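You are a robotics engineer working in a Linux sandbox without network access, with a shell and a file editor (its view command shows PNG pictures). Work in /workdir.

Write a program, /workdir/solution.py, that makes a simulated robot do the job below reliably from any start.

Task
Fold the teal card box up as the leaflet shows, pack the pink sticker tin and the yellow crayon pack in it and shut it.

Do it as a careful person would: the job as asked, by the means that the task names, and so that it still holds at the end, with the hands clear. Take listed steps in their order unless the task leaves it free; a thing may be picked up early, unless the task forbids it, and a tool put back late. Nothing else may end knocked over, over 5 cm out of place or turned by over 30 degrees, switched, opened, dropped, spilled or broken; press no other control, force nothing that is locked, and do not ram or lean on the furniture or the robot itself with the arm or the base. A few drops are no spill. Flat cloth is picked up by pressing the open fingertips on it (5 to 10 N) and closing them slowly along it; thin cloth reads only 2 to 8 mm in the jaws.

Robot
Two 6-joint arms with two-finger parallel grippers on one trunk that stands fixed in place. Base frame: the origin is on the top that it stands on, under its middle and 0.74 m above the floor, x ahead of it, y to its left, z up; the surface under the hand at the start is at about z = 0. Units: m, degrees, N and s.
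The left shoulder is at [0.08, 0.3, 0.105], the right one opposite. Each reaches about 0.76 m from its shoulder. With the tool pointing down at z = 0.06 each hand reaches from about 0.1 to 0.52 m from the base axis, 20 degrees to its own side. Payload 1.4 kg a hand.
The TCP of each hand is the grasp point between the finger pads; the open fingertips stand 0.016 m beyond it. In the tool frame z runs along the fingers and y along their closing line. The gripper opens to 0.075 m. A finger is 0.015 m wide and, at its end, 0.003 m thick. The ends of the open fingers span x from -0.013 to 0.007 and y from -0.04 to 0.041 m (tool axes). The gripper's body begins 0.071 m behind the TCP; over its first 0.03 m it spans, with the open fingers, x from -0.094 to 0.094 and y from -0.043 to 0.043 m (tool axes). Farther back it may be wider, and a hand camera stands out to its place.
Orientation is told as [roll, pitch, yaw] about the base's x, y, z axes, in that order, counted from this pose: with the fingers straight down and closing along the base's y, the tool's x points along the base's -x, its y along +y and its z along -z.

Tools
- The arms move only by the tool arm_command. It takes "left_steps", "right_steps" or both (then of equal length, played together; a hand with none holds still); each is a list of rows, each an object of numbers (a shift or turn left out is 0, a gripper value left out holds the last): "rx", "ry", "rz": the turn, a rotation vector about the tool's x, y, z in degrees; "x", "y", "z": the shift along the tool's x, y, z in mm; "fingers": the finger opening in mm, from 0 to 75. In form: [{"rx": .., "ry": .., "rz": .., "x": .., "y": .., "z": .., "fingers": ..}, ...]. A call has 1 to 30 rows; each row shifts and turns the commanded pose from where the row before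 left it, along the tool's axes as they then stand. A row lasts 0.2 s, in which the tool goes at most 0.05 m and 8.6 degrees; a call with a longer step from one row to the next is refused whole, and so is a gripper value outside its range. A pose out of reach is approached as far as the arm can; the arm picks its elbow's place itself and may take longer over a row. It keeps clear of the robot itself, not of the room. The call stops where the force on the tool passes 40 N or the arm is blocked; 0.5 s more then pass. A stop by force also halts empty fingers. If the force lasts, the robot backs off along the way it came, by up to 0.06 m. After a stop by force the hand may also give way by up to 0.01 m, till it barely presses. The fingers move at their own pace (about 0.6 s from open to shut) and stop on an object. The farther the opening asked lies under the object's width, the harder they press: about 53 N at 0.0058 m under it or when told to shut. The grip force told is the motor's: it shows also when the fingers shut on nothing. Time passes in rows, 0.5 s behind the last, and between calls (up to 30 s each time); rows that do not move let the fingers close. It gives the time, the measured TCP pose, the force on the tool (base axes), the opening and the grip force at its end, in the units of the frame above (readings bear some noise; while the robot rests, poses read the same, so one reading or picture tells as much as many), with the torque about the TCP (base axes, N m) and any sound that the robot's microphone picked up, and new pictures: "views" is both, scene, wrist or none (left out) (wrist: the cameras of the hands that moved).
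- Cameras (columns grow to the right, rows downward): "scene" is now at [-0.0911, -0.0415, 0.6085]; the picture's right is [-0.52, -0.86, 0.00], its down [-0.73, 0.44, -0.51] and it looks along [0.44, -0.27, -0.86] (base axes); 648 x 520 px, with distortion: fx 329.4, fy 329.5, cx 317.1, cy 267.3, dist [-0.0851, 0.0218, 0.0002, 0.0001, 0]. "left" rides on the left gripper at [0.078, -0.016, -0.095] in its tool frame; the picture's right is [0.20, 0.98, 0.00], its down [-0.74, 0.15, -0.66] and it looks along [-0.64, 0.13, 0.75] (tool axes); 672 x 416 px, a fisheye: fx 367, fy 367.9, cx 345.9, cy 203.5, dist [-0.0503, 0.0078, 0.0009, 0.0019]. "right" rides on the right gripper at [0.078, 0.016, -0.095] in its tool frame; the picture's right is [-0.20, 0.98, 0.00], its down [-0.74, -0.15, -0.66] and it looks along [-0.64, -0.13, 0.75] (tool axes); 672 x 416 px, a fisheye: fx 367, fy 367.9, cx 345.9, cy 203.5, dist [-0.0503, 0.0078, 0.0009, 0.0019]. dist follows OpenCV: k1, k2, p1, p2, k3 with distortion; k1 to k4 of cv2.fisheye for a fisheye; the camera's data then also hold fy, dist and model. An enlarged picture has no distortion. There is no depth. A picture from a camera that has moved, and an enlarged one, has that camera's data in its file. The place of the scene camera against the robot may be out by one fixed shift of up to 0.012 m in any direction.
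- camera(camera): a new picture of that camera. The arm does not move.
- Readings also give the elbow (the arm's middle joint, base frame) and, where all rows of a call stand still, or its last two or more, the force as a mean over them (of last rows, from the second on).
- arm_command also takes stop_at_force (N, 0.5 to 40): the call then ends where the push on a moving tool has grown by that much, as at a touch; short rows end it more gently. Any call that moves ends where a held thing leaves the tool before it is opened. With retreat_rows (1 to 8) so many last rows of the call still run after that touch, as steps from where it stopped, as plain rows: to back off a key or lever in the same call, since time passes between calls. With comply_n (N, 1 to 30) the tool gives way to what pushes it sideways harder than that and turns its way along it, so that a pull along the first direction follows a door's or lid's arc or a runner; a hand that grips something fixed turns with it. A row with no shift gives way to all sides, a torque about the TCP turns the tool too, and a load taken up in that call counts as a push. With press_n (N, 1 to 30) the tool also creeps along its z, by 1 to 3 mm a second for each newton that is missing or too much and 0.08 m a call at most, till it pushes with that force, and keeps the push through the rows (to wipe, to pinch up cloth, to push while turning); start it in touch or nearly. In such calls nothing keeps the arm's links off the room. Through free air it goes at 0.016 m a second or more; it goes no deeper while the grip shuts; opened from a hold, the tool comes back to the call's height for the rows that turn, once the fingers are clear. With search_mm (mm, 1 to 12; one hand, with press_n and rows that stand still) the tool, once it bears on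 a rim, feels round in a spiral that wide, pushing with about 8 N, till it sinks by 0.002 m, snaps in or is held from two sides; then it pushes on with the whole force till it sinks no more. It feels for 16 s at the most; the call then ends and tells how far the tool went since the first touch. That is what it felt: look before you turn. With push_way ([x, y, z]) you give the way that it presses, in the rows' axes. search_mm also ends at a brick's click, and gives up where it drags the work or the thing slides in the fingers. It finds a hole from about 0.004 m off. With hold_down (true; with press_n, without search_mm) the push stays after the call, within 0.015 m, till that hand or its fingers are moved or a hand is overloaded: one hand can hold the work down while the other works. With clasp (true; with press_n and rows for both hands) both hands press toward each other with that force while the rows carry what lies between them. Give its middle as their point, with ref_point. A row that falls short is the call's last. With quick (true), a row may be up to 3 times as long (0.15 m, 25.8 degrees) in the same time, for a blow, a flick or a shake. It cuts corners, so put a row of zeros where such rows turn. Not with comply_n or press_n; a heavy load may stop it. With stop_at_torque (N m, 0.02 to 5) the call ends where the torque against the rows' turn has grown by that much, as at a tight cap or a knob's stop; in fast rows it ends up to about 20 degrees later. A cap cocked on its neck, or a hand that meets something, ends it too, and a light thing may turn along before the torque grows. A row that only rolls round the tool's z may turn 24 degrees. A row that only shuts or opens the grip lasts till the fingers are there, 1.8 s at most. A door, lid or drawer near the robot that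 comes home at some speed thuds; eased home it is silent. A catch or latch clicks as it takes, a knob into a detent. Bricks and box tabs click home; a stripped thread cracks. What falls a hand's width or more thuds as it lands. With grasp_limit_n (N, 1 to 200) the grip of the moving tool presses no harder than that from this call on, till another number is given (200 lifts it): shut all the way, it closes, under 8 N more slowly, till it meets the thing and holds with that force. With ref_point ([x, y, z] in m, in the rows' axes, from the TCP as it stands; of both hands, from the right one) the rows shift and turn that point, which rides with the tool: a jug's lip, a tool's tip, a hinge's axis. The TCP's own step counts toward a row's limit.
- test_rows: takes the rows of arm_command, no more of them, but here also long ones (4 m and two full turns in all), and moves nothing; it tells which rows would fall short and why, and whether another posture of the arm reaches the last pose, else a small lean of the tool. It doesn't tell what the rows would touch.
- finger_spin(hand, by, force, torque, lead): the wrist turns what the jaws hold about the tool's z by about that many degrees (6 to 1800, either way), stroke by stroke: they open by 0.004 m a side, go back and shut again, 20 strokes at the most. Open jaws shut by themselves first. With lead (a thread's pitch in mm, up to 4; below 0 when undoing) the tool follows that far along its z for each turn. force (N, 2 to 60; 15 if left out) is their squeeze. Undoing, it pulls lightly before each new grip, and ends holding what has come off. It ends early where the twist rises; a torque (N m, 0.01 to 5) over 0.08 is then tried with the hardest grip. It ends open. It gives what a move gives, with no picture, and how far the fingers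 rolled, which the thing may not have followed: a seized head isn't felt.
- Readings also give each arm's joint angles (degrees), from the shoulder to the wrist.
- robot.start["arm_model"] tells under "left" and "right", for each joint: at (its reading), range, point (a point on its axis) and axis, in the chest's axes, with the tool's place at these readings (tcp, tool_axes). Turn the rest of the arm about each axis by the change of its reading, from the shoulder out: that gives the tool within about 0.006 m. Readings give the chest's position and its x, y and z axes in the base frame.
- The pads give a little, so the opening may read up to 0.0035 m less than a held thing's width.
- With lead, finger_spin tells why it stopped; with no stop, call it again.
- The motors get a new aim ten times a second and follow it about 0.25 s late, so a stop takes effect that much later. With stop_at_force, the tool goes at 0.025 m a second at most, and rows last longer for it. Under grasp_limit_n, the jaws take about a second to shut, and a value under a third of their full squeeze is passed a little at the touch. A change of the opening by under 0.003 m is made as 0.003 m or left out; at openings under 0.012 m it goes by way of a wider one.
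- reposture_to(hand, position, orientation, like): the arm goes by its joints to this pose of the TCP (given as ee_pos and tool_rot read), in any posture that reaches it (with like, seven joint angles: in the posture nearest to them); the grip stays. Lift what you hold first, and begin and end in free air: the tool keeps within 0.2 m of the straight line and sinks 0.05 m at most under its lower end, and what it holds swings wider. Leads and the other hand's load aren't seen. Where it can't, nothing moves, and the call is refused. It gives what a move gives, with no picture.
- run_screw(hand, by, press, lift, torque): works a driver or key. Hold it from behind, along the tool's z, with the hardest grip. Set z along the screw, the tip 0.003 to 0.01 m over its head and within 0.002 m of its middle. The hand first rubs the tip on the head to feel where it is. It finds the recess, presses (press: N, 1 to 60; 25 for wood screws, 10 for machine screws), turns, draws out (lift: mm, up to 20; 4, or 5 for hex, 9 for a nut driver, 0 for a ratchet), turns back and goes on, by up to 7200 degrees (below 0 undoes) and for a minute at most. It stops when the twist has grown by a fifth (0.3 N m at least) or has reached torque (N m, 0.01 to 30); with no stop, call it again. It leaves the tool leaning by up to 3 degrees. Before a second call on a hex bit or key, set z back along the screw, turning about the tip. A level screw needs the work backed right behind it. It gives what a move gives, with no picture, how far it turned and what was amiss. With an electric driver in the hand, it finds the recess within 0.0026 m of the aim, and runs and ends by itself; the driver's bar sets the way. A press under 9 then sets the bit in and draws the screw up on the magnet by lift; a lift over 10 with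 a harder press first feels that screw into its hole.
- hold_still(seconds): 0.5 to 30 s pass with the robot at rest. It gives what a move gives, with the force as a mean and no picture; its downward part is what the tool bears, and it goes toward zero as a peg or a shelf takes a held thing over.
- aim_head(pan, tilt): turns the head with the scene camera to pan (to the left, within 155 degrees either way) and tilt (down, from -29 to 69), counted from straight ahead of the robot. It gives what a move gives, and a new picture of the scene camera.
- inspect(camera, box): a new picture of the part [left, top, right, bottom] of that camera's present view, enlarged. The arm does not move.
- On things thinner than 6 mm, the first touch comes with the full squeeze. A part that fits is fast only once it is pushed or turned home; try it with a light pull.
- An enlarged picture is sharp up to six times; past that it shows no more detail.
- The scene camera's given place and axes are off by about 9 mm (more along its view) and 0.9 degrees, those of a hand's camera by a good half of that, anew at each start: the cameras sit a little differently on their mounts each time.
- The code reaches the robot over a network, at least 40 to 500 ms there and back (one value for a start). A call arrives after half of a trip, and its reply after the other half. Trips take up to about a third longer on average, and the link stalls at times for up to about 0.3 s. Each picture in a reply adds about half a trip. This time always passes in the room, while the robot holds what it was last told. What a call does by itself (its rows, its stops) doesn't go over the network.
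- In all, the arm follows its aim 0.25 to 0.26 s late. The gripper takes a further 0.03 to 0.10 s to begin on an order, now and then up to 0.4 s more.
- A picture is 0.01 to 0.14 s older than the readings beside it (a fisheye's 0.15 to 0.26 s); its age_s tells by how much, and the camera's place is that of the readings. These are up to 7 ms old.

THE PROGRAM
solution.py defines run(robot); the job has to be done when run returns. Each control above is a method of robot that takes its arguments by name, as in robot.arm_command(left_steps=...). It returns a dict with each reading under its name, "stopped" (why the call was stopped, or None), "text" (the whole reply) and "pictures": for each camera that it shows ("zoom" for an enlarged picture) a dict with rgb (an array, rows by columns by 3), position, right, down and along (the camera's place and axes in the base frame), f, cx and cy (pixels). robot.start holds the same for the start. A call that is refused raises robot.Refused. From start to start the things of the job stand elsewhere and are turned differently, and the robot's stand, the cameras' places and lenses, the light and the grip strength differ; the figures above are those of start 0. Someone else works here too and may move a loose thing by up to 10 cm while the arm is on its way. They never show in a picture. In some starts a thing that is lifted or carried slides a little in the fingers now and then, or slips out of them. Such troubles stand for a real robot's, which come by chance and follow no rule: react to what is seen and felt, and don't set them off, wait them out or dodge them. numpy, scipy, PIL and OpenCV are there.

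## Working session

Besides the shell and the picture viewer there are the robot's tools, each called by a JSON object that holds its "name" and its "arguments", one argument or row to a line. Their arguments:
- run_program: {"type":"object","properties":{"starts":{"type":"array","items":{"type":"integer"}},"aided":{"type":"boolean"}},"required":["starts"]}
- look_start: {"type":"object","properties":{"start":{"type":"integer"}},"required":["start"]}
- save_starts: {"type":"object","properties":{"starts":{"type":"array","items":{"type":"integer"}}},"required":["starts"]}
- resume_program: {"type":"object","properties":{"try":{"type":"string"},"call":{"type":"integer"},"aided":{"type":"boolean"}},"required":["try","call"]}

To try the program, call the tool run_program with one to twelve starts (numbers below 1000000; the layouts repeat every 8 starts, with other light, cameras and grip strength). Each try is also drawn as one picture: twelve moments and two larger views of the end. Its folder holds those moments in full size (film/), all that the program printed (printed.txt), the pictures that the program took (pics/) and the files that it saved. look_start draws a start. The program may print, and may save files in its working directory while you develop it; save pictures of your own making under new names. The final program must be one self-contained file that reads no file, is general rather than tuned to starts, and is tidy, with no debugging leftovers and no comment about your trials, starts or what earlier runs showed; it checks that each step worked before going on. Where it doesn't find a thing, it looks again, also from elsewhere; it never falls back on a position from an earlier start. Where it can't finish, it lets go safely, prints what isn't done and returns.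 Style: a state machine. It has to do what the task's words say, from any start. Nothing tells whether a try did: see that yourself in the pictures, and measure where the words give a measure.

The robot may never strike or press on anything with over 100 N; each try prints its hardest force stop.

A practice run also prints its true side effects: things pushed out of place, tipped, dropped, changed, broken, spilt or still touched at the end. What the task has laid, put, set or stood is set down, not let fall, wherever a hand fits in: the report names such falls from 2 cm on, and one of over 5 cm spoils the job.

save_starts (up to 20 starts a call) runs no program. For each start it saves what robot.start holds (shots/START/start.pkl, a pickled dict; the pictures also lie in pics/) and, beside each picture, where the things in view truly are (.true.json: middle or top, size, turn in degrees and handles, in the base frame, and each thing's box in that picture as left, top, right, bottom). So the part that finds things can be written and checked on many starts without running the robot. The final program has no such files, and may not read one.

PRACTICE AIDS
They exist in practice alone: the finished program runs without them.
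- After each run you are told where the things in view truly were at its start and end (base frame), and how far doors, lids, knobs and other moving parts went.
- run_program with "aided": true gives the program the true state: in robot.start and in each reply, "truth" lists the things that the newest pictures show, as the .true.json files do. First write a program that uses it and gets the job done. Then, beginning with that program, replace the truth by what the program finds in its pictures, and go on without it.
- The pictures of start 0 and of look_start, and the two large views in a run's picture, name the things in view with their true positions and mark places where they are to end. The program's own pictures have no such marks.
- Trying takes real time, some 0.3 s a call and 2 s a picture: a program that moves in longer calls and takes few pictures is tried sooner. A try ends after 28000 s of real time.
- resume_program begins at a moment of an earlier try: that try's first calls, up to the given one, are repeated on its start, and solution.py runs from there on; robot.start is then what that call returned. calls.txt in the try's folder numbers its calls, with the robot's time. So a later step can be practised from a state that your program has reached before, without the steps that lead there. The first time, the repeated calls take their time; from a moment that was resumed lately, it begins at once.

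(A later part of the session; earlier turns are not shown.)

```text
truly, at the end (base frame, m): teal card box middle [0.276, -0.219, 0.002], turned 6.0 degrees; teal card box inside top [0.276, -0.218, 0.003], turned 6.0 degrees; teal card box wall top middle [0.285, -0.298, 0.059], turned to 91.1 degrees (shut 90.0, open 0.0); teal card box front wall middle [0.285, -0.301, 0.031], turned to 89.5 degrees (shut 90.0, open 0.0); teal card box inner wall middle [0.284, -0.294, 0.031], turned to 88.2 degrees (shut 90.0, open 0.0); teal card box left front ear middle [0.223, -0.304, 0.031], turned to 89.6 degrees (shut 90.0, open 0.0); teal card box lid flap middle [0.284, -0.289, 0.032], turned to 86.7 degrees (shut 90.0, open 0.0); teal card box right front ear middle [0.347, -0.291, 0.031], turned to 89.6 degrees (shut 90.0, open 0.0); teal card box lid middle [0.276, -0.212, 0.058], turned to 93.2 degrees (shut 90.0, open 0.0); teal card box left lid wing middle [0.191, -0.225, 0.036], turned to 94.8 degrees (shut 90.0, open 0.0); teal card box left side middle [0.185, -0.229, 0.031], turned to 89.4 degrees (shut 90.0, open 0.0); teal card box right lid wing middle [0.361, -0.206, 0.036], turned to 93.8 degrees (shut 90.0, open 0.0); teal card box right side middle [0.367, -0.21, 0.031], turned to 90.1 degrees (shut 90.0, open 0.0); card box leaflet middle [0.468, -0.016, 0.133], turned -51.0 degrees; teal card box left back ear middle [0.206, -0.148, 0.031], turned to 89.5 degrees (shut 90.0, open 0.0); teal card box back wall middle [0.268, -0.137, 0.031], turned to 87.9 degrees (shut 90.0, open 0.0)
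truly, parts that move: teal card box left front ear turns from 90 (shut) to 0 (open) degrees: -0 at the start, -24.6 to 148.5 on the way, 89.6 at the end; teal card box left side turns from 90 (shut) to 0 (open) degrees: 0 at the start, 0 to 148 on the way, 89.4 at the end; teal card box left back ear turns from 90 (shut) to 0 (open) degrees: 0 at the start, -24.7 to 172 on the way, 89.5 at the end; teal card box front wall turns from 90 (shut) to 0 (open) degrees: -0 at the start, -0.1 to 90.5 on the way, 89.5 at the end; teal card box wall top turns from 90 (shut) to 0 (open) degrees: -0 at the start, -0.1 to 92.6 on the way, 91.1 at the end; teal card box right lid wing turns from 90 (shut) to 0 (open) degrees: 0 at the start, 0 to 172 on the way, 93.8 at the end; teal card box inner wall turns from 90 (shut) to 0 (open) degrees: -0 at the start, -0.1 to 122.6 on the way, 88.2 at the end; teal card box right back ear turns from 90 (shut) to 0 (open) degrees: 0 at the start, -77.3 to 172 on the way, 89.5 at the end
The box is folded, packed and shut.

start 135: the program ran to its end; ended at 2354 s after 1010 calls; force stops 1, the hardest at 42 N; side effects: none; picture: runs/101_start135/film.png
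truly, at the start (base frame, m): teal card box middle [0.261, -0.219, 0.002], turned 52.0 degrees; pink sticker tin middle [0.365, -0.549, 0.009], turned 10.0 degrees; teal card box inside top [0.26, -0.218, 0.003], turned 52.0 degrees; yellow crayon pack middle [0.508, -0.425, 0.008], turned 57.0 degrees; teal card box left front ear middle [0.273, -0.38, 0.002], turned to -0.0 degrees (shut 90.0, open 0.0); teal card box left side middle [0.188, -0.315, 0.002], turned to 0.0 degrees (shut 90.0, open 0.0); teal card box left back ear middle [0.103, -0.249, 0.002], turned to 0.0 degrees (shut 90.0, open 0.0); teal card box front wall middle [0.349, -0.287, 0.002], turned to -0.0 degrees (shut 90.0, open 0.0); card box leaflet middle [0.46, -0.025, 0.133], turned -54.0 degrees; teal card box wall top middle [0.375, -0.307, 0.002], turned to -0.0 degrees (shut 90.0, open 0.0); teal card box right lid wing middle [0.154, 0.002, 0.002], turned to 0.0 degrees (shut 90.0, open 0.0); teal card box inner wall middle [0.4, -0.326, 0.002], turned to -0.0 degrees (shut 90.0, open 0.0); teal card box right back ear middle [0.25, -0.058, 0.002], turned to 0.0 degrees (shut 90.0, open 0.0); teal card box back wall middle [0.174, -0.151, 0.002], turned to -0.0 degrees (shut 90.0, open 0.0); teal card box left lid wing middle [0.021, -0.171, 0.002], turned to 0.0 degrees (shut 90.0, open 0.0); teal card box right side middle [0.335, -0.124, 0.002], turned to -0.0 degrees (shut 90.0, open 0.0)
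truly, at the end (base frame, m): teal card box middle [0.233, -0.184, 0.002], turned 84.0 degrees; pink sticker tin middle [0.365, -0.549, 0.009], turned 10.0 degrees; teal card box inside top [0.232, -0.183, 0.003], turned 84.0 degrees; yellow crayon pack middle [0.452, -0.638, 0.008], turned 57.0 degrees; teal card box wall top middle [0.311, -0.192, 0.06], turned to 86.4 degrees (shut 90.0, open 0.0); teal card box inner wall middle [0.307, -0.192, 0.031], turned to 92.9 degrees (shut 90.0, open 0.0); teal card box front wall middle [0.315, -0.193, 0.031], turned to 89.5 degrees (shut 90.0, open 0.0); teal card box left front ear middle [0.304, -0.254, 0.031], turned to 89.6 degrees (shut 90.0, open 0.0); teal card box right side middle [0.243, -0.093, 0.031], turned to 91.3 degrees (shut 90.0, open 0.0); teal card box right back ear middle [0.163, -0.114, 0.03], turned to 92.0 degrees (shut 90.0, open 0.0); teal card box left side middle [0.223, -0.275, 0.031], turned to 89.5 degrees (shut 90.0, open 0.0); teal card box left back ear middle [0.15, -0.237, 0.031], turned to 92.8 degrees (shut 90.0, open 0.0); teal card box back wall middle [0.123, -0.172, 0.002], turned to 0.1 degrees (shut 90.0, open 0.0); card box leaflet middle [0.46, -0.024, 0.133], turned -54.0 degrees; teal card box right lid wing middle [0.027, -0.051, 0.002], turned to 0.1 degrees (shut 90.0, open 0.0); teal card box lid middle [0.018, -0.16, 0.002], turned to -0.1 degrees (shut 90.0, open 0.0)
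truly, parts that move: teal card box left front ear turns from 90 (shut) to 0 (open) degrees: -0 at the start, -31.2 to 151.8 on the way, 89.6 at the end; teal card box left side turns from 90 (shut) to 0 (open) degrees: 0 at the start, 0 to 150.2 on the way, 89.5 at the end; teal card box left back ear turns from 90 (shut) to 0 (open) degrees: 0 at the start, -31.4 to 172 on the way, 92.8 at the end; teal card box front wall turns from 90 (shut) to 0 (open) degrees: -0 at the start, -0.2 to 90.5 on the way, 89.5 at the end; teal card box wall top turns from 90 (shut) to 0 (open) degrees: -0 at the start, -0.8 to 95 on the way, 86.4 at the end; teal card box right lid wing turns from 90 (shut) to 0 (open) degrees: 0 at the start, -1.3 to 0.4 on the way, 0.1 at the end; teal card box inner wall turns from 90 (shut) to 0 (open) degrees: -0 at the start, -0 to 123.9 on the way, 92.9 at the end; teal card box right back ear turns from 90 (shut) to 0 (open) degrees: 0 at the start, -35.5 to 172 on the way, 92 at the end
fold_sides: right arm: stopped in row 4 (right hand): the force on the tool passed its limit at 42 N (the readings are from after the stop); the commanded pose is now the measured one
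roll_inner_wall: the box is not where it was seen
roll_inner_wall: the box is not where it was seen
roll_inner_wall: the box is not where it was seen
roll_inner_wall: a panel stands otherwise than it seemed
roll_inner_wall: no hand can reach
roll_inner_wall: the box is not where it was seen
roll_inner_wall: the box is not where it was seen
roll_inner_wall: dev time limit
Not done: roll inner wall, crease lid parts, raise back wall, pack, shut

start 104: the program ran to its end; ended at 1931 s after 668 calls; force stops 0; side effects: none; picture: runs/101_start104/film.png
truly, at the start (base frame, m): teal card box middle [0.156, -0.147, 0.002], turned 5.0 degrees; pink sticker tin middle [0.079, -0.51, 0.009], turned -1.0 degrees; teal card box inside top [0.156, -0.145, 0.003], turned 5.0 degrees; yellow crayon pack middle [0.233, -0.492, 0.008], turned -22.0 degrees; teal card box inner wall middle [0.172, -0.321, 0.002], turned to -0.0 degrees (shut 90.0, open 0.0); teal card box wall top middle [0.169, -0.289, 0.002], turned to -0.0 degrees (shut 90.0, open 0.0); teal card box right lid wing middle [0.244, 0.082, 0.002], turned to 0.0 degrees (shut 90.0, open 0.0); teal card box front wall middle [0.166, -0.257, 0.002], turned to -0.0 degrees (shut 90.0, open 0.0); teal card box lid flap middle [0.126, 0.169, 0.002], turned to 0.0 degrees (shut 90.0, open 0.0); teal card box left front ear middle [0.046, -0.265, 0.002], turned to -0.0 degrees (shut 90.0, open 0.0); teal card box right front ear middle [0.286, -0.243, 0.002], turned to -0.0 degrees (shut 90.0, open 0.0); teal card box lid middle [0.136, 0.069, 0.002], turned to 0.0 degrees (shut 90.0, open 0.0); teal card box right back ear middle [0.266, -0.028, 0.002], turned to 0.0 degrees (shut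 90.0, open 0.0); teal card box left side middle [0.036, -0.158, 0.002], turned to 0.0 degrees (shut 90.0, open 0.0); teal card box back wall middle [0.145, -0.036, 0.002], turned to -0.0 degrees (shut 90.0, open 0.0); teal card box right side middle [0.276, -0.135, 0.002], turned to -0.0 degrees (shut 90.0, open 0.0)
truly, at the end (base frame, m): teal card box middle [0.192, -0.027, 0.002], turned -22.0 degrees; teal card box inside top [0.193, -0.025, 0.003], turned -22.0 degrees; card box leaflet middle [0.471, -0.211, 0.133], turned -108.0 degrees; teal card box wall top middle [0.163, -0.1, 0.06], turned to 90.5 degrees (shut 90.0, open 0.0); teal card box front wall middle [0.161, -0.103, 0.031], turned to 89.5 degrees (shut 90.0, open 0.0); teal card box inner wall middle [0.164, -0.096, 0.031], turned to 88.8 degrees (shut 90.0, open 0.0); teal card box lid flap middle [0.166, -0.092, 0.036], turned to 87.9 degrees (shut 90.0, open 0.0); teal card box right side middle [0.277, -0.061, 0.031], turned to 90.2 degrees (shut 90.0, open 0.0); teal card box right lid wing middle [0.272, -0.055, 0.038], turned to 95.1 degrees (shut 90.0, open 0.0); teal card box left back ear middle [0.164, 0.069, 0.031], turned to 89.6 degrees (shut 90.0, open 0.0); teal card box back wall middle [0.223, 0.05, 0.031], turned to 87.8 degrees (shut 90.0, open 0.0); teal card box right back ear middle [0.279, 0.023, 0.03], turned to 89.6 degrees (shut 90.0, open 0.0); teal card box left front ear middle [0.105, -0.076, 0.031], turned to 89.6 degrees (shut 90.0, open 0.0); teal card box lid middle [0.195, -0.02, 0.06], turned to 91.9 degrees (shut 90.0, open 0.0); teal card box left lid wing middle [0.115, 0.009, 0.038], turned to 94.7 degrees (shut 90.0, open 0.0); teal card box left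 side middle [0.107, 0.008, 0.031], turned to 89.8 degrees (shut 90.0, open 0.0)
truly, parts that move: teal card box inner wall turns from 90 (shut) to 0 (open) degrees: -0 at the start, -0 to 124.7 on the way, 88.8 at the end; teal card box wall top turns from 90 (shut) to 0 (open) degrees: -0 at the start, -0.9 to 94 on the way, 90.5 at the end; teal card box right lid wing turns from 90 (shut) to 0 (open) degrees: 0 at the start, 0 to 172 on the way, 95.1 at the end; teal card box front wall turns from 90 (shut) to 0 (open) degrees: -0 at the start, -0.2 to 90.6 on the way, 89.5 at the end; teal card box lid flap turns from 90 (shut) to 0 (open) degrees: 0 at the start, 0 to 114.7 on the way, 87.9 at the end; teal card box left front ear turns from 90 (shut) to 0 (open) degrees: -0 at the start, -78.8 to 162.1 on the way, 89.6 at the end; teal card box right front ear turns from 90 (shut) to 0 (open) degrees: -0 at the start, -74.7 to 160.9 on the way, 89.6 at the end; teal card box lid turns from 90 (shut) to 0 (open) degrees: 0 at the start, -9 to 91.9 on the way, 91.9 at the end
raise_front_wall: a panel stands otherwise than it seemed
The box is folded, packed and shut.

start 105: the program ran to its end; ended at 2082 s after 729 calls; force stops 1, the hardest at 40 N; side effects: none; picture: runs/101_start105/film.png
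truly, at the start (base frame, m): teal card box middle [0.189, 0.108, 0.002], turned 38.0 degrees; pink sticker tin middle [0.04, -0.155, 0.009], turned -18.0 degrees; teal card box inside top [0.188, 0.11, 0.003], turned 38.0 degrees; yellow crayon pack middle [0.303, -0.127, 0.008], turned 34.0 degrees; card box leaflet middle [0.497, 0.256, 0.133], turned -96.0 degrees; teal card box right side middle [0.284, 0.183, 0.002], turned to -0.0 degrees (shut 90.0, open 0.0); teal card box right back ear middle [0.217, 0.267, 0.002], turned to 0.0 degrees (shut 90.0, open 0.0); teal card box right front ear middle [0.35, 0.098, 0.002], turned to -0.0 degrees (shut 90.0, open 0.0); teal card box right lid wing middle [0.139, 0.349, 0.002], turned to 0.0 degrees (shut 90.0, open 0.0); teal card box inner wall middle [0.297, -0.029, 0.002], turned to -0.0 degrees (shut 90.0, open 0.0); teal card box back wall middle [0.12, 0.195, 0.002], turned to -0.0 degrees (shut 90.0, open 0.0); teal card box front wall middle [0.257, 0.021, 0.002], turned to -0.0 degrees (shut 90.0, open 0.0); teal card box wall top middle [0.277, -0.004, 0.002], turned to -0.0 degrees (shut 90.0, open 0.0); teal card box left front ear middle [0.161, -0.051, 0.002], turned to -0.0 degrees (shut 90.0, open 0.0); teal card box lid middle [0.055, 0.278, 0.002], turned to -0.0 degrees (shut 90.0, open 0.0); teal card box left side middle [0.094, 0.034, 0.002], turned to 0.0 degrees (shut 90.0, open 0.0)
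truly, at the end (base frame, m): teal card box middle [0.298, -0.096, 0.002], turned 9.0 degrees; teal card box inside top [0.297, -0.095, 0.003], turned 9.0 degrees; teal card box wall top middle [0.31, -0.174, 0.059], turned to 92.4 degrees (shut 90.0, open 0.0); teal card box left front ear middle [0.249, -0.184, 0.031], turned to 89.6 degrees (shut 90.0, open 0.0); teal card box front wall middle [0.311, -0.177, 0.031], turned to 89.5 degrees (shut 90.0, open 0.0); teal card box inner wall middle [0.31, -0.17, 0.031], turned to 86.9 degrees (shut 90.0, open 0.0); teal card box lid flap middle [0.309, -0.166, 0.034], turned to 87.2 degrees (shut 90.0, open 0.0); card box leaflet middle [0.498, 0.255, 0.133], turned -96.0 degrees; teal card box lid middle [0.297, -0.089, 0.059], turned to 92.6 degrees (shut 90.0, open 0.0); teal card box left lid wing middle [0.213, -0.106, 0.036], turned to 94.4 degrees (shut 90.0, open 0.0); teal card box left side middle [0.207, -0.111, 0.031], turned to 89.6 degrees (shut 90.0, open 0.0); teal card box right lid wing middle [0.382, -0.079, 0.036], turned to 93.6 degrees (shut 90.0, open 0.0); teal card box right side middle [0.388, -0.082, 0.031], turned to 90.0 degrees (shut 90.0, open 0.0); teal card box left back ear middle [0.224, -0.029, 0.031], turned to 89.5 degrees (shut 90.0, open 0.0); teal card box back wall middle [0.285, -0.015, 0.031], turned to 87.9 degrees (shut 90.0, open 0.0); teal card box right back ear middle [0.347, -0.009, 0.031], turned to 89.6 degrees (shut 90.0, open 0.0)
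truly, parts that move: teal card box right side turns from 90 (shut) to 0 (open) degrees: -0 at the start, -0 to 161.4 on the way, 90 at the end; teal card box right back ear turns from 90 (shut) to 0 (open) degrees: 0 at the start, -78.7 to 172 on the way, 89.6 at the end; teal card box right front ear turns from 90 (shut) to 0 (open) degrees: -0 at the start, -78.8 to 159 on the way, 89.6 at the end; teal card box right lid wing turns from 90 (shut) to 0 (open) degrees: 0 at the start, 0 to 172 on the way, 93.6 at the end; teal card box inner wall turns from 90 (shut) to 0 (open) degrees: -0 at the start, -0 to 132.5 on the way, 86.9 at the end; teal card box back wall turns from 90 (shut) to 0 (open) degrees: -0 at the start, -1.6 to 90.4 on the way, 87.9 at the end; teal card box front wall turns from 90 (shut) to 0 (open) degrees: -0 at the start, -0.2 to 90.6 on the way, 89.5 at the end; teal card box wall top turns from 90 (shut) to 0 (open) degrees: -0 at the start, -0.8 to 94.9 on the way, 92.4 at the end
fold_sides: left arm: stopped in row 9 (left hand): the force on the tool passed its limit at 40 N (the readings are from after the stop); the commanded pose is now the measured one
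The box is folded, packed and shut.

start 106: the program ran to its end; ended at 1752 s after 724 calls; force stops 0; side effects: none; picture: runs/101_start106/film.png
truly, at the start (base frame, m): teal card box middle [0.165, 0.125, 0.002], turned 12.0 degrees; pink sticker tin middle [0.037, -0.107, 0.009], turned 11.0 degrees; teal card box inside top [0.165, 0.127, 0.003], turned 12.0 degrees; yellow crayon pack middle [0.219, -0.141, 0.008], turned 6.0 degrees; teal card box right back ear middle [0.261, 0.256, 0.002], turned to 0.0 degrees (shut 90.0, open 0.0); card box leaflet middle [0.459, 0.308, 0.133], turned -76.0 degrees; teal card box right lid wing middle [0.227, 0.363, 0.002], turned to 0.0 degrees (shut 90.0, open 0.0); teal card box right side middle [0.283, 0.15, 0.002], turned to -0.0 degrees (shut 90.0, open 0.0); teal card box back wall middle [0.142, 0.234, 0.002], turned to -0.0 degrees (shut 90.0, open 0.0); teal card box lid middle [0.12, 0.337, 0.002], turned to 0.0 degrees (shut 90.0, open 0.0); teal card box lid flap middle [0.1, 0.436, 0.002], turned to 0.0 degrees (shut 90.0, open 0.0); teal card box right front ear middle [0.305, 0.045, 0.002], turned to -0.0 degrees (shut 90.0, open 0.0); teal card box left lid wing middle [0.013, 0.318, 0.002], turned to 0.0 degrees (shut 90.0, open 0.0); teal card box left back ear middle [0.025, 0.206, 0.002], turned to 0.0 degrees (shut 90.0, open 0.0); teal card box front wall middle [0.188, 0.017, 0.002], turned to -0.0 degrees (shut 90.0, open 0.0); teal card box inner wall middle [0.202, -0.046, 0.002], turned to -0.0 degrees (shut 90.0, open 0.0)
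truly, at the end (base frame, m): teal card box middle [0.347, -0.054, 0.002], turned 23.0 degrees; teal card box inside top [0.347, -0.053, 0.003], turned 23.0 degrees; yellow crayon pack middle [0.312, -0.063, 0.011], turned 113.0 degrees; card box leaflet middle [0.459, 0.308, 0.133], turned -76.0 degrees; teal card box left front ear middle [0.32, -0.151, 0.031], turned to 89.6 degrees (shut 90.0, open 0.0); teal card box wall top middle [0.378, -0.127, 0.06], turned to 81.9 degrees (shut 90.0, open 0.0); teal card box front wall middle [0.379, -0.13, 0.031], turned to 89.6 degrees (shut 90.0, open 0.0); teal card box lid flap middle [0.375, -0.119, 0.038], turned to 88.7 degrees (shut 90.0, open 0.0); teal card box inner wall middle [0.376, -0.123, 0.032], turned to 97.3 degrees (shut 90.0, open 0.0); teal card box left side middle [0.263, -0.09, 0.031], turned to 89.6 degrees (shut 90.0, open 0.0); teal card box left lid wing middle [0.268, -0.084, 0.039], turned to 94.6 degrees (shut 90.0, open 0.0); teal card box lid middle [0.345, -0.048, 0.061], turned to 91.0 degrees (shut 90.0, open 0.0); teal card box right back ear middle [0.374, 0.042, 0.031], turned to 89.6 degrees (shut 90.0, open 0.0); teal card box left back ear middle [0.259, -0.006, 0.031], turned to 89.6 degrees (shut 90.0, open 0.0); teal card box back wall middle [0.315, 0.022, 0.031], turned to 87.8 degrees (shut 90.0, open 0.0); teal card box right lid wing middle [0.424, -0.018, 0.039], turned to 96.5 degrees (shut 90.0, open 0.0)
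truly, parts that move: teal card box right back ear turns from 90 (shut) to 0 (open) degrees: 0 at the start, -78.8 to 172 on the way, 89.6 at the end; teal card box right lid wing turns from 90 (shut) to 0 (open) degrees: 0 at the start, 0 to 172 on the way, 96.5 at the end; teal card box right side turns from 90 (shut) to 0 (open) degrees: -0 at the start, -0 to 161.5 on the way, 89.1 at the end; teal card box back wall turns from 90 (shut) to 0 (open) degrees: -0 at the start, -1.2 to 90.4 on the way, 87.8 at the end; teal card box lid turns from 90 (shut) to 0 (open) degrees: 0 at the start, -2.5 to 91 on the way, 91 at the end; teal card box lid flap turns from 90 (shut) to 0 (open) degrees: 0 at the start, 0 to 108.7 on the way, 88.7 at the end; teal card box right front ear turns from 90 (shut) to 0 (open) degrees: -0 at the start, -78.9 to 155.7 on the way, 89.6 at the end; teal card box left lid wing turns from 90 (shut) to 0 (open) degrees: 0 at the start, 0 to 172 on the way, 94.6 at the end
raise_front_wall: no hand can reach
pack: the yellow crayon pack is not in the hand
The box is folded, packed and shut.

start 107: the program ran to its end; ended at 1857 s after 730 calls; force stops 0; side effects: none; picture: runs/101_start107/film.png
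truly, at the start (base frame, m): teal card box middle [0.19, 0.111, 0.002], turned -8.0 degrees; pink sticker tin middle [0.059, -0.168, 0.009], turned 31.0 degrees; teal card box inside top [0.19, 0.113, 0.003], turned -8.0 degrees; yellow crayon pack middle [0.21, -0.225, 0.008], turned 27.0 degrees; card box leaflet middle [0.52, 0.224, 0.133], turned -87.0 degrees; teal card box right lid wing middle [0.329, 0.313, 0.002], turned to 0.0 degrees (shut 90.0, open 0.0); teal card box right back ear middle [0.324, 0.201, 0.002], turned to 0.0 degrees (shut 90.0, open 0.0); teal card box lid middle [0.221, 0.325, 0.002], turned to 0.0 degrees (shut 90.0, open 0.0); teal card box back wall middle [0.206, 0.221, 0.002], turned to -0.0 degrees (shut 90.0, open 0.0); teal card box lid flap middle [0.235, 0.425, 0.002], turned to 0.0 degrees (shut 90.0, open 0.0); teal card box right side middle [0.309, 0.094, 0.002], turned to -0.0 degrees (shut 90.0, open 0.0); teal card box left lid wing middle [0.113, 0.344, 0.002], turned to 0.0 degrees (shut 90.0, open 0.0); teal card box right front ear middle [0.294, -0.012, 0.002], turned to -0.0 degrees (shut 90.0, open 0.0); teal card box left back ear middle [0.086, 0.235, 0.002], turned to 0.0 degrees (shut 90.0, open 0.0); teal card box inner wall middle [0.165, -0.062, 0.002], turned to -0.0 degrees (shut 90.0, open 0.0); teal card box wall top middle [0.17, -0.03, 0.002], turned to -0.0 degrees (shut 90.0, open 0.0)
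truly, at the end (base frame, m): teal card box middle [0.276, -0.001, 0.002], turned -3.0 degrees; pink sticker tin middle [0.314, 0.004, 0.012], turned 87.0 degrees; teal card box inside top [0.276, 0.001, 0.003], turned -3.0 degrees; yellow crayon pack middle [0.239, 0.002, 0.011], turned 87.0 degrees; card box leaflet middle [0.52, 0.224, 0.133], turned -87.0 degrees; teal card box wall top middle [0.272, -0.079, 0.059], turned to 92.0 degrees (shut 90.0, open 0.0); teal card box back wall middle [0.281, 0.082, 0.031], turned to 87.9 degrees (shut 90.0, open 0.0); teal card box front wall middle [0.272, -0.082, 0.031], turned to 89.5 degrees (shut 90.0, open 0.0); teal card box left back ear middle [0.219, 0.081, 0.03], turned to 90.7 degrees (shut 90.0, open 0.0); teal card box inner wall middle [0.272, -0.075, 0.031], turned to 87.3 degrees (shut 90.0, open 0.0); teal card box right front ear middle [0.334, -0.082, 0.03], turned to 89.6 degrees (shut 90.0, open 0.0); teal card box right back ear middle [0.342, 0.074, 0.03], turned to 90.3 degrees (shut 90.0, open 0.0); teal card box lid flap middle [0.272, -0.071, 0.034], turned to 87.2 degrees (shut 90.0, open 0.0); teal card box left front ear middle [0.21, -0.076, 0.03], turned to 89.6 degrees (shut 90.0, open 0.0); teal card box lid middle [0.276, 0.006, 0.059], turned to 92.6 degrees (shut 90.0, open 0.0); teal card box left lid wing middle [0.189, 0.008, 0.036], turned to 89.4 degrees (shut 90.0, open 0.0)
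truly, parts that move: teal card box right lid wing turns from 90 (shut) to 0 (open) degrees: 0 at the start, 0 to 172 on the way, 96.1 at the end; teal card box right back ear turns from 90 (shut) to 0 (open) degrees: 0 at the start, -73.8 to 172 on the way, 90.3 at the end; teal card box lid turns from 90 (shut) to 0 (open) degrees: 0 at the start, -11.1 to 92.6 on the way, 92.6 at the end; teal card box back wall turns from 90 (shut) to 0 (open) degrees: -0 at the start, -2.6 to 90.5 on the way, 87.9 at the end; teal card box lid flap turns from 90 (shut) to 0 (open) degrees: 0 at the start, 0 to 110.4 on the way, 87.2 at the end; teal card box right side turns from 90 (shut) to 0 (open) degrees: -0 at the start, -0 to 161.1 on the way, 90.2 at the end; teal card box left lid wing turns from 90 (shut) to 0 (open) degrees: 0 at the start, 0 to 172 on the way, 89.4 at the end; teal card box right front ear turns from 90 (shut) to 0 (open) degrees: -0 at the start, -77.7 to 157.4 on the way, 89.6 at the end
The box is folded, packed and shut.

start 108: the program ran to its end; ended at 2330 s after 931 calls; force stops 0; side effects: none; picture: runs/101_start108/film.png
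truly, at the start (base frame, m): teal card box middle [0.175, 0.114, 0.002], turned 18.0 degrees; pink sticker tin middle [0.141, -0.159, 0.009], turned 3.0 degrees; teal card box inside top [0.175, 0.115, 0.003], turned 18.0 degrees; yellow crayon pack middle [0.315, -0.17, 0.008], turned 39.0 degrees; teal card box right back ear middle [0.257, 0.253, 0.002], turned to 0.0 degrees (shut 90.0, open 0.0); teal card box right lid wing middle [0.212, 0.356, 0.002], turned to 0.0 degrees (shut 90.0, open 0.0); teal card box right side middle [0.29, 0.151, 0.002], turned to -0.0 degrees (shut 90.0, open 0.0); teal card box back wall middle [0.141, 0.219, 0.002], turned to -0.0 degrees (shut 90.0, open 0.0); card box leaflet middle [0.49, 0.146, 0.133], turned -71.0 degrees; teal card box lid middle [0.109, 0.32, 0.002], turned to 0.0 degrees (shut 90.0, open 0.0); teal card box right front ear middle [0.323, 0.048, 0.002], turned to -0.0 degrees (shut 90.0, open 0.0); teal card box lid flap middle [0.078, 0.416, 0.002], turned to 0.0 degrees (shut 90.0, open 0.0); teal card box inner wall middle [0.229, -0.053, 0.002], turned to -0.0 degrees (shut 90.0, open 0.0); teal card box left lid wing middle [0.004, 0.289, 0.002], turned to 0.0 degrees (shut 90.0, open 0.0); teal card box left back ear middle [0.028, 0.179, 0.002], turned to 0.0 degrees (shut 90.0, open 0.0); teal card box front wall middle [0.209, 0.008, 0.002], turned to -0.0 degrees (shut 90.0, open 0.0)
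truly, at the end (base frame, m): teal card box middle [0.274, -0.142, 0.002], turned -3.0 degrees; pink sticker tin middle [0.239, -0.133, 0.012], turned 88.0 degrees; teal card box inside top [0.274, -0.14, 0.003], turned -3.0 degrees; teal card box wall top middle [0.271, -0.22, 0.06], turned to 90.9 degrees (shut 90.0, open 0.0); teal card box front wall middle [0.271, -0.223, 0.031], turned to 89.5 degrees (shut 90.0, open 0.0); teal card box inner wall middle [0.271, -0.216, 0.031], turned to 88.4 degrees (shut 90.0, open 0.0); teal card box lid flap middle [0.271, -0.212, 0.031], turned to 86.3 degrees (shut 90.0, open 0.0); teal card box left front ear middle [0.208, -0.217, 0.031], turned to 89.6 degrees (shut 90.0, open 0.0); teal card box lid middle [0.275, -0.135, 0.058], turned to 93.5 degrees (shut 90.0, open 0.0); teal card box right lid wing middle [0.36, -0.141, 0.035], turned to 94.9 degrees (shut 90.0, open 0.0); teal card box right side middle [0.366, -0.146, 0.031], turned to 89.5 degrees (shut 90.0, open 0.0); teal card box left lid wing middle [0.189, -0.133, 0.035], turned to 94.5 degrees (shut 90.0, open 0.0); teal card box left side middle [0.183, -0.137, 0.031], turned to 89.5 degrees (shut 90.0, open 0.0); card box leaflet middle [0.49, 0.146, 0.133], turned -71.0 degrees; teal card box right back ear middle [0.34, -0.066, 0.031], turned to 89.5 degrees (shut 90.0, open 0.0); teal card box back wall middle [0.278, -0.059, 0.031], turned to 87.9 degrees (shut 90.0, open 0.0)
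truly, parts that move: teal card box right back ear turns from 90 (shut) to 0 (open) degrees: 0 at the start, -78.3 to 172.1 on the way, 89.5 at the end; teal card box right lid wing turns from 90 (shut) to 0 (open) degrees: 0 at the start, 0 to 172 on the way, 94.9 at the end; teal card box right side turns from 90 (shut) to 0 (open) degrees: -0 at the start, -0 to 161.3 on the way, 89.5 at the end; teal card box back wall turns from 90 (shut) to 0 (open) degrees: -0 at the start, -23.5 to 90.4 on the way, 87.9 at the end; teal card box lid turns from 90 (shut) to 0 (open) degrees: 0 at the start, -15.2 to 93.5 on the way, 93.5 at the end; teal card box right front ear turns from 90 (shut) to 0 (open) degrees: -0 at the start, -78.3 to 162.4 on the way, 89.6 at the end; teal card box lid flap turns from 90 (shut) to 0 (open) degrees: 0 at the start, 0 to 102.2 on the way, 86.3 at the end; teal card box inner wall turns from 90 (shut) to 0 (open) degrees: -0 at the start, -0.1 to 110.3 on the way, 88.4 at the end
roll_inner_wall: the box is not made out
recover: the box is not made out
recover: the box is not made out
recover: the box is not made out
recover: the box is not made out
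The box is folded, packed and shut.

start 109: the program ran to its end; ended at 1747 s after 676 calls; force stops 1, the hardest at 40 N; side effects: none; picture: runs/101_start109/film.png
truly, at the start (base frame, m): teal card box middle [0.184, -0.14, 0.002], turned -8.0 degrees; pink sticker tin middle [0.042, -0.456, 0.009], turned -19.0 degrees; teal card box inside top [0.184, -0.138, 0.003], turned -8.0 degrees; yellow crayon pack middle [0.234, -0.498, 0.008], turned -28.0 degrees; teal card box lid flap middle [0.231, 0.174, 0.002], turned to 0.0 degrees (shut 90.0, open 0.0); teal card box inner wall middle [0.159, -0.313, 0.002], turned to -0.0 degrees (shut 90.0, open 0.0); teal card box right lid wing middle [0.325, 0.062, 0.002], turned to 0.0 degrees (shut 90.0, open 0.0); teal card box wall top middle [0.163, -0.281, 0.002], turned to -0.0 degrees (shut 90.0, open 0.0); teal card box lid middle [0.216, 0.074, 0.002], turned to 0.0 degrees (shut 90.0, open 0.0); teal card box front wall middle [0.168, -0.249, 0.002], turned to -0.0 degrees (shut 90.0, open 0.0); teal card box right front ear middle [0.288, -0.264, 0.002], turned to -0.0 degrees (shut 90.0, open 0.0); teal card box left front ear middle [0.049, -0.228, 0.002], turned to -0.0 degrees (shut 90.0, open 0.0); teal card box left lid wing middle [0.108, 0.094, 0.002], turned to 0.0 degrees (shut 90.0, open 0.0); teal card box right back ear middle [0.319, -0.051, 0.002], turned to 0.0 degrees (shut 90.0, open 0.0); card box leaflet middle [0.527, -0.08, 0.133], turned -83.0 degrees; teal card box back wall middle [0.2, -0.03, 0.002], turned to -0.0 degrees (shut 90.0, open 0.0)
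truly, at the end (base frame, m): teal card box middle [0.235, 0.006, 0.002], turned -22.0 degrees; teal card box left back ear middle [0.207, 0.101, 0.03], turned to 90.8 degrees (shut 90.0, open 0.0); teal card box back wall middle [0.266, 0.083, 0.031], turned to 88.0 degrees (shut 90.0, open 0.0); teal card box wall top middle [0.206, -0.067, 0.06], turned to 88.2 degrees (shut 90.0, open 0.0); teal card box right back ear middle [0.322, 0.055, 0.031], turned to 90.0 degrees (shut 90.0, open 0.0); teal card box front wall middle [0.205, -0.07, 0.031], turned to 89.5 degrees (shut 90.0, open 0.0); teal card box inner wall middle [0.207, -0.064, 0.031], turned to 91.1 degrees (shut 90.0, open 0.0); teal card box lid flap middle [0.209, -0.059, 0.032], turned to 86.6 degrees (shut 90.0, open 0.0); teal card box left lid wing middle [0.157, 0.041, 0.035], turned to 94.5 degrees (shut 90.0, open 0.0); teal card box lid middle [0.238, 0.012, 0.058], turned to 93.2 degrees (shut 90.0, open 0.0); teal card box left side middle [0.15, 0.04, 0.031], turned to 90.9 degrees (shut 90.0, open 0.0); teal card box right side middle [0.32, -0.028, 0.031], turned to 89.5 degrees (shut 90.0, open 0.0); teal card box left front ear middle [0.149, -0.044, 0.03], turned to 89.6 degrees (shut 90.0, open 0.0); teal card box right lid wing middle [0.314, -0.021, 0.036], turned to 97.9 degrees (shut 90.0, open 0.0); card box leaflet middle [0.527, -0.08, 0.133], turned -83.0 degrees
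truly, parts that move: teal card box lid flap turns from 90 (shut) to 0 (open) degrees: 0 at the start, 0 to 115.3 on the way, 86.6 at the end; teal card box inner wall turns from 90 (shut) to 0 (open) degrees: -0 at the start, -0 to 123.9 on the way, 91.1 at the end; teal card box right lid wing turns from 90 (shut) to 0 (open) degrees: 0 at the start, 0 to 172 on the way, 97.9 at the end; teal card box wall top turns from 90 (shut) to 0 (open) degrees: -0 at the start, -2 to 91.3 on the way, 88.2 at the end; teal card box lid turns from 90 (shut) to 0 (open) degrees: 0 at the start, -5 to 93.2 on the way, 93.2 at the end; teal card box front wall turns from 90 (shut) to 0 (open) degrees: -0 at the start, -0.2 to 90.6 on the way, 89.5 at the end; teal card box right front ear turns from 90 (shut) to 0 (open) degrees: -0 at the start, -78.8 to 155 on the way, 89.6 at the end; teal card box left front ear turns from 90 (shut) to 0 (open) degrees: -0 at the start, -78.7 to 161.5 on the way, 89.6 at the end
fold_sides: right arm: stopped in row 9 (right hand): the force on the tool passed its limit at 40 N (the readings are from after the stop); the commanded pose is now the measured one
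The box is folded, packed and shut.

start 110: the program ran to its end; ended at 1563 s after 651 calls; force stops 0; side effects: none; picture: runs/101_start110/film.png
truly, at the start (base frame, m): teal card box middle [0.214, -0.122, 0.002], turned 1.0 degrees; pink sticker tin middle [0.169, -0.439, 0.009], turned 30.0 degrees; teal card box inside top [0.214, -0.12, 0.003], turned 1.0 degrees; yellow crayon pack middle [0.328, -0.404, 0.008], turned 32.0 degrees; teal card box right lid wing middle [0.321, 0.099, 0.002], turned to 0.0 degrees (shut 90.0, open 0.0); teal card box lid flap middle [0.211, 0.196, 0.002], turned to 0.0 degrees (shut 90.0, open 0.0); teal card box lid middle [0.212, 0.095, 0.002], turned to 0.0 degrees (shut 90.0, open 0.0); teal card box right back ear middle [0.334, -0.013, 0.002], turned to 0.0 degrees (shut 90.0, open 0.0); card box leaflet middle [0.515, -0.027, 0.133], turned -98.0 degrees; teal card box left lid wing middle [0.102, 0.097, 0.002], turned to 0.0 degrees (shut 90.0, open 0.0); teal card box back wall middle [0.213, -0.011, 0.002], turned to -0.0 degrees (shut 90.0, open 0.0); teal card box inner wall middle [0.216, -0.297, 0.002], turned to -0.0 degrees (shut 90.0, open 0.0); teal card box wall top middle [0.216, -0.265, 0.002], turned to -0.0 degrees (shut 90.0, open 0.0); teal card box left front ear middle [0.095, -0.231, 0.002], turned to -0.0 degrees (shut 90.0, open 0.0); teal card box right side middle [0.335, -0.12, 0.002], turned to -0.0 degrees (shut 90.0, open 0.0); teal card box front wall middle [0.215, -0.232, 0.002], turned to -0.0 degrees (shut 90.0, open 0.0)
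truly, at the end (base frame, m): teal card box middle [0.207, -0.011, 0.002], turned -21.0 degrees; pink sticker tin middle [0.243, -0.023, 0.012], turned 69.0 degrees; teal card box inside top [0.207, -0.01, 0.003], turned -21.0 degrees; teal card box right front ear middle [0.237, -0.107, 0.03], turned to 89.6 degrees (shut 90.0, open 0.0); teal card box wall top middle [0.179, -0.085, 0.059], turned to 91.6 degrees (shut 90.0, open 0.0); teal card box front wall middle [0.178, -0.088, 0.031], turned to 89.5 degrees (shut 90.0, open 0.0); teal card box left back ear middle [0.176, 0.084, 0.031], turned to 89.5 degrees (shut 90.0, open 0.0); teal card box back wall middle [0.236, 0.066, 0.031], turned to 87.9 degrees (shut 90.0, open 0.0); teal card box inner wall middle [0.18, -0.081, 0.031], turned to 87.7 degrees (shut 90.0, open 0.0); teal card box lid flap middle [0.182, -0.077, 0.031], turned to 86.1 degrees (shut 90.0, open 0.0); teal card box right back ear middle [0.292, 0.04, 0.03], turned to 89.7 degrees (shut 90.0, open 0.0); teal card box right side middle [0.292, -0.043, 0.031], turned to 91.0 degrees (shut 90.0, open 0.0); teal card box right lid wing middle [0.288, -0.038, 0.035], turned to 92.7 degrees (shut 90.0, open 0.0); teal card box left front ear middle [0.121, -0.063, 0.031], turned to 89.6 degrees (shut 90.0, open 0.0); teal card box lid middle [0.209, -0.005, 0.057], turned to 93.7 degrees (shut 90.0, open 0.0); teal card box left lid wing middle [0.128, 0.023, 0.035], turned to 93.7 degrees (shut 90.0, open 0.0)
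truly, parts that move: teal card box right lid wing turns from 90 (shut) to 0 (open) degrees: 0 at the start, 0 to 172 on the way, 92.7 at the end; teal card box lid flap turns from 90 (shut) to 0 (open) degrees: 0 at the start, 0 to 122.1 on the way, 86.1 at the end; teal card box lid turns from 90 (shut) to 0 (open) degrees: 0 at the start, -4.7 to 93.7 on the way, 93.7 at the end; teal card box right back ear turns from 90 (shut) to 0 (open) degrees: 0 at the start, -78.9 to 172.1 on the way, 89.7 at the end; teal card box left lid wing turns from 90 (shut) to 0 (open) degrees: 0 at the start, 0 to 172 on the way, 93.7 at the end; teal card box back wall turns from 90 (shut) to 0 (open) degrees: -0 at the start, -3.8 to 90.5 on the way, 87.9 at the end; teal card box inner wall turns from 90 (shut) to 0 (open) degrees: -0 at the start, -0 to 111.9 on the way, 87.7 at the end; teal card box wall top turns from 90 (shut) to 0 (open) degrees: -0 at the start, -0.5 to 92.8 on the way, 91.6 at the end
The box is folded, packed and shut.

start 114: the program ran to its end; ended at 1774 s after 706 calls; force stops 0; side effects: none; picture: runs/101_start114/film.png
truly, at the start (base frame, m): teal card box middle [0.165, 0.125, 0.002], turned 12.0 degrees; pink sticker tin middle [0.037, -0.107, 0.009], turned 11.0 degrees; teal card box inside top [0.165, 0.127, 0.003], turned 12.0 degrees; yellow crayon pack middle [0.219, -0.141, 0.008], turned 6.0 degrees; teal card box right back ear middle [0.261, 0.256, 0.002], turned to 0.0 degrees (shut 90.0, open 0.0); card box leaflet middle [0.459, 0.308, 0.133], turned -76.0 degrees; teal card box right lid wing middle [0.227, 0.363, 0.002], turned to 0.0 degrees (shut 90.0, open 0.0); teal card box right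 side middle [0.283, 0.15, 0.002], turned to -0.0 degrees (shut 90.0, open 0.0); teal card box back wall middle [0.142, 0.234, 0.002], turned to -0.0 degrees (shut 90.0, open 0.0); teal card box lid middle [0.12, 0.337, 0.002], turned to 0.0 degrees (shut 90.0, open 0.0); teal card box lid flap middle [0.1, 0.436, 0.002], turned to 0.0 degrees (shut 90.0, open 0.0); teal card box right front ear middle [0.305, 0.045, 0.002], turned to -0.0 degrees (shut 90.0, open 0.0); teal card box left lid wing middle [0.013, 0.318, 0.002], turned to 0.0 degrees (shut 90.0, open 0.0); teal card box left back ear middle [0.025, 0.206, 0.002], turned to 0.0 degrees (shut 90.0, open 0.0); teal card box front wall middle [0.188, 0.017, 0.002], turned to -0.0 degrees (shut 90.0, open 0.0); teal card box inner wall middle [0.202, -0.046, 0.002], turned to -0.0 degrees (shut 90.0, open 0.0)
truly, at the end (base frame, m): teal card box middle [0.347, -0.133, 0.002], turned 10.0 degrees; teal card box inside top [0.347, -0.131, 0.003], turned 10.0 degrees; teal card box wall top middle [0.36, -0.21, 0.059], turned to 92.4 degrees (shut 90.0, open 0.0); teal card box left front ear middle [0.299, -0.22, 0.031], turned to 89.6 degrees (shut 90.0, open 0.0); card box leaflet middle [0.459, 0.308, 0.133], turned -76.0 degrees; teal card box front wall middle [0.361, -0.213, 0.031], turned to 89.5 degrees (shut 90.0, open 0.0); teal card box inner wall middle [0.36, -0.206, 0.031], turned to 86.9 degrees (shut 90.0, open 0.0); teal card box lid flap middle [0.359, -0.202, 0.032], turned to 86.5 degrees (shut 90.0, open 0.0); teal card box left side middle [0.257, -0.148, 0.031], turned to 89.7 degrees (shut 90.0, open 0.0); teal card box left lid wing middle [0.262, -0.143, 0.035], turned to 94.0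 degrees (shut 90.0, open 0.0); teal card box lid middle [0.346, -0.126, 0.058], turned to 93.3 degrees (shut 90.0, open 0.0); teal card box right lid wing middle [0.431, -0.114, 0.035], turned to 92.2 degrees (shut 90.0, open 0.0); teal card box right side middle [0.437, -0.117, 0.031], turned to 89.7 degrees (shut 90.0, open 0.0); teal card box left back ear middle [0.272, -0.066, 0.031], turned to 89.5 degrees (shut 90.0, open 0.0); teal card box back wall middle [0.333, -0.051, 0.031], turned to 87.9 degrees (shut 90.0, open 0.0); teal card box right back ear middle [0.395, -0.045, 0.031], turned to 89.5 degrees (shut 90.0, open 0.0)
truly, parts that move: teal card box right back ear turns from 90 (shut) to 0 (open) degrees: 0 at the start, -78.8 to 172 on the way, 89.5 at the end; teal card box right lid wing turns from 90 (shut) to 0 (open) degrees: 0 at the start, 0 to 172 on the way, 92.2 at the end; teal card box right side turns from 90 (shut) to 0 (open) degrees: -0 at the start, -0 to 161.7 on the way, 89.7 at the end; teal card box back wall turns from 90 (shut) to 0 (open) degrees: -0 at the start, -6.7 to 90.5 on the way, 87.9 at the end; teal card box lid turns from 90 (shut) to 0 (open) degrees: 0 at the start, -9.5 to 93.3 on the way, 93.3 at the end; teal card box lid flap turns from 90 (shut) to 0 (open) degrees: 0 at the start, 0 to 109.3 on the way, 86.5 at the end; teal card box right front ear turns from 90 (shut) to 0 (open) degrees: -0 at the start, -78.8 to 161.9 on the way, 89.6 at the end; teal card box left lid wing turns from 90 (shut) to 0 (open) degrees: 0 at the start, -0.1 to 172 on the way, 94 at the end
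pack: the yellow crayon pack is not in the hand
The box is folded, packed and shut.
```

```bash
cd /workdir; grep -n -- "^--\|HITCH\|MOVE\|SLIDE\|look\|register\|closer\|unsure" runs/101_start135/out.txt | awk -F: '$1>0' | cut -c1-170 | tail -95
```

```text
195:   look 276 0.93 at [ 193. -147.   83.] err [-11.   -1.3  -0.8] lbe+3 wt-6 iw-6 | rfe=90 lfe=90 fw=90 wt=88 iw=92 l=-3 | STATE 532 28m
196:MOVE None 4.9
197:-- RollInnerWall inner wall 4.9 right (-45, -24, 1) [90.4 20. ] [ 75. -76.] call 532
236:   unsure 321 0.84
237:   look 321 0.84 at [ 202. -160.   78.] err [-11.7  -1.9  -0.6] rfe-18 lfe-8 lbe+3 wt-53 iw-26 | wt=93 iw=86 l=0 | STATE 603 31m
238:MOVE None -4.9
239:MOVE None -4.9
240:-- RollInnerWall inner wall -4.9 right (-45, -24, 1) [90.4  0. ] [ 75. -76.] call 603
242:   closer 192 0.61 177 0.77
243:   register right 192 0.61 [ 3.7 -0.5  3.3]
244:HITCH roll_inner_wall the box is not where it was seen
245:   unsure 339 0.78
246:   look 339 0.78 at [ 202. -160.   78.] err [-11.6  -2.4  -0.7] lfe-24 lbe+3 fw-3 wt-8 iw-6 |  | STATE 624 32m
247:MOVE None -3.5
248:MOVE None -3.5
249:-- RollInnerWall inner wall -3.5 right (-45, -24, 1) [90.4  0. ] [ 75. -76.] call 624
251:   closer 202 0.62 174 0.82
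252:   register right 202 0.62 [ 4.3 -5.5  2.2]
253:HITCH roll_inner_wall the box is not where it was seen
254:   unsure 328 0.8
255:   look 339 0.82 at [ 202. -160.   78.] err [-11.4  -2.7  -0.7] lfe-21 lbe+3 wt-52 iw-25 |  | STATE 645 34m
256:MOVE [ 196.8 -153.9   83.8] -5.2
257:MOVE [ 199.7 -149.8   81.8] -5.1
258:-- Carry lid 20.0 left  call 645
259:   closer 118 0.53 138 0.7
260:   register left 118 0.53 [ 1.3 -4.1  1.4]
261:HITCH roll_inner_wall the box is not where it was seen
262:   unsure 315 0.8
263:   look 325 0.81 at [ 202. -160.   78.] err [-11.5  -2.6  -0.7] rfe-17 lfe-21 lbe+3 wt-52 iw-27 |  | STATE 654 35m
264:MOVE [164.4 -66.7  81. ] 0.5
265:-- Carry lid 18.5 left  call 654
266:   closer 152 0.6 95 0.95
267:HITCH roll_inner_wall a panel stands otherwise than it seemed
268:   unsure 329 0.84
269:   look 329 0.84 at [ 202. -160.   78.] err [-11.4  -2.5  -0.7] rfe-18 lfe-18 lbe+3 fw-3 wt-49 iw-15 |  | STATE 663 35m
270:MOVE None -3.3
271:MOVE None -3.3
272:-- RollInnerWall inner wall -3.3 right (-45, -24, 1) [90.4 -0. ] [ 75. -76.] call 663
274:   closer 192 0.64 193 0.72
275:   register right 192 0.64 [ 3.9 -1.1  2.3]
311:   look 346 0.89 at [ 204. -168.   74.] err [-11.6  -2.3  -0.7] ls+3 rfe-15 lfe-18 lbe+3 fw-3 wt-51 iw-19 |  | STATE 731 39m
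312:MOVE [ 182.9 -156.7   85. ] -5.5
313:MOVE [152.8 -82.5  68.7] -3.6
314:-- Carry lid 20.0 left  call 731
315:   closer 146 0.49 100 0.98
317:   look 334 0.94 at [ 197. -154.   86.] err [-11.7  -1.3  -0.7] rfe-16 lfe-18 lbe+3 fw-3 wt-52 iw-22 |  | STATE 741 40m
318:MOVE None 1.1
319:-- RollInnerWall inner wall 1.1 right (-45, -24, 1) [90.4  0. ] [ 50. -76.] call 741
321:   closer 194 0.66 178 0.84
322:   register right 194 0.66 [4.  0.2 3.2]
358:   look 369 0.93 at [ 195. -164.   87.] err [-11.2  -1.3  -0.5] lfe-16 lbe+3 fw-3 wt-56 iw-30 |  | STATE 809 43m
359:MOVE None 3.6
360:-- RollInnerWall inner wall 5.4 right (-45, -24, 1) [90.4 20. ] [ 75. -76.] call 809
362:   closer 195 0.64 187 0.75
363:   register right 195 0.64 [4.7 6.2 0.5]
400:   look 347 0.95 at [ 192. -177.   83.] err [-11.8  -0.9  -0.4] lfe-18 lbe+3 wt-51 iw-35 | wt=84 iw=95 | STATE 876 46m
401:MOVE [ 249.  -185.7   81.7] -9.3
402:MOVE [ 243.9 -172.6   80.4] -9.1
403:-- Carry lid 20.0 right  call 876
404:   closer 205 0.74 195 0.74
405:   register right 205 0.74 [-1.4  1.   2. ]
407:   look 338 0.96 at [ 260. -187.   81.] err [-11.1  -0.9  -0.4] wt-51 iw-35 |  | STATE 886 47m
408:MOVE [ 183.4 -163.7   77.2] -6.3
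409:MOVE [ 189.2 -137.8   93.5] -6.3
410:-- Carry lid 17.6 right  call 886
412:   look 279 0.93 at [ 197. -164.   79.] err [-11.7  -0.9  -0.4] lfe-18 lbe+3 wt-51 iw-36 |  | STATE 897 48m
413:MOVE None -12.0
414:MOVE None -12.0
415:-- RollInnerWall inner wall -12.0 None (0, 0, 1) call 897
416:HITCH roll_inner_wall no hand can reach
417:   look 274 0.93 at [ 197. -164.   79.] err [-11.7  -1.1  -0.4] lfe-18 lbe+3 wt-51 iw-36 |  | STATE 898 49m
418:MOVE [183.1 -97.1  79. ] -1.7
419:-- Carry lid 20.0 left  call 898
420:   closer 116 0.53 109 0.81
421:   register left 116 0.53 [-1.8 -2.3  2.6]
422:HITCH roll_inner_wall the box is not where it was seen
423:   look 275 0.90 at [ 197. -164.   79.] err [-11.7  -1.   -0.4] rfe-21 lfe-18 lbe+3 wt-51 iw-36 |  | STATE 905 49m
424:-- RollInnerWall inner wall 2.5 right (-45, -24, 1) [90.4  0. ] [ 75. -76.] call 905
426:   closer 200 0.57 177 0.75
427:   register right 200 0.57 [3.8 3.9 2.1]
428:HITCH roll_inner_wall the box is not where it was seen
429:   look 320 0.88 at [ 197. -165.   79.] err [-11.1  -1.4  -0.4] lfe-24 lbe+3 wt-5 iw-9 |  | STATE 924 50m
430:MOVE None -1.4
431:-- RollInnerWall inner wall -1.4 right (-45, -24, 1) [90.4 20. ] [ 75. -76.] call 924
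433:   closer 199 0.66 191 0.79
434:   register right 199 0.66 [ 6.  -4.8  3.5]
470:   look 335 0.87 at [ 195. -172.   79.] err [-11.5  -1.   -0.4] lfe-20 lbe+3 wt-7 iw-7 |  | STATE 991 53m
471:MOVE [ 222.5 -183.7   84.1] -4.9
472:MOVE [ 204.2 -182.3   85.7] -5.1
473:-- Carry lid 20.0 right  call 991
475:   look 432 0.95 at [ 233. -184.   84.] err [-11.   -0.9  -0.3] fw-3 wt-4 iw-7 |  | STATE 1001 54m
476:MOVE None -6.9
477:MOVE None -6.9
478:-- RollInnerWall inner wall -6.9 right (-20, -24, 1) [90.4  0. ] [ 75. -76.] call 1001
479:HITCH roll_inner_wall dev time limit
```

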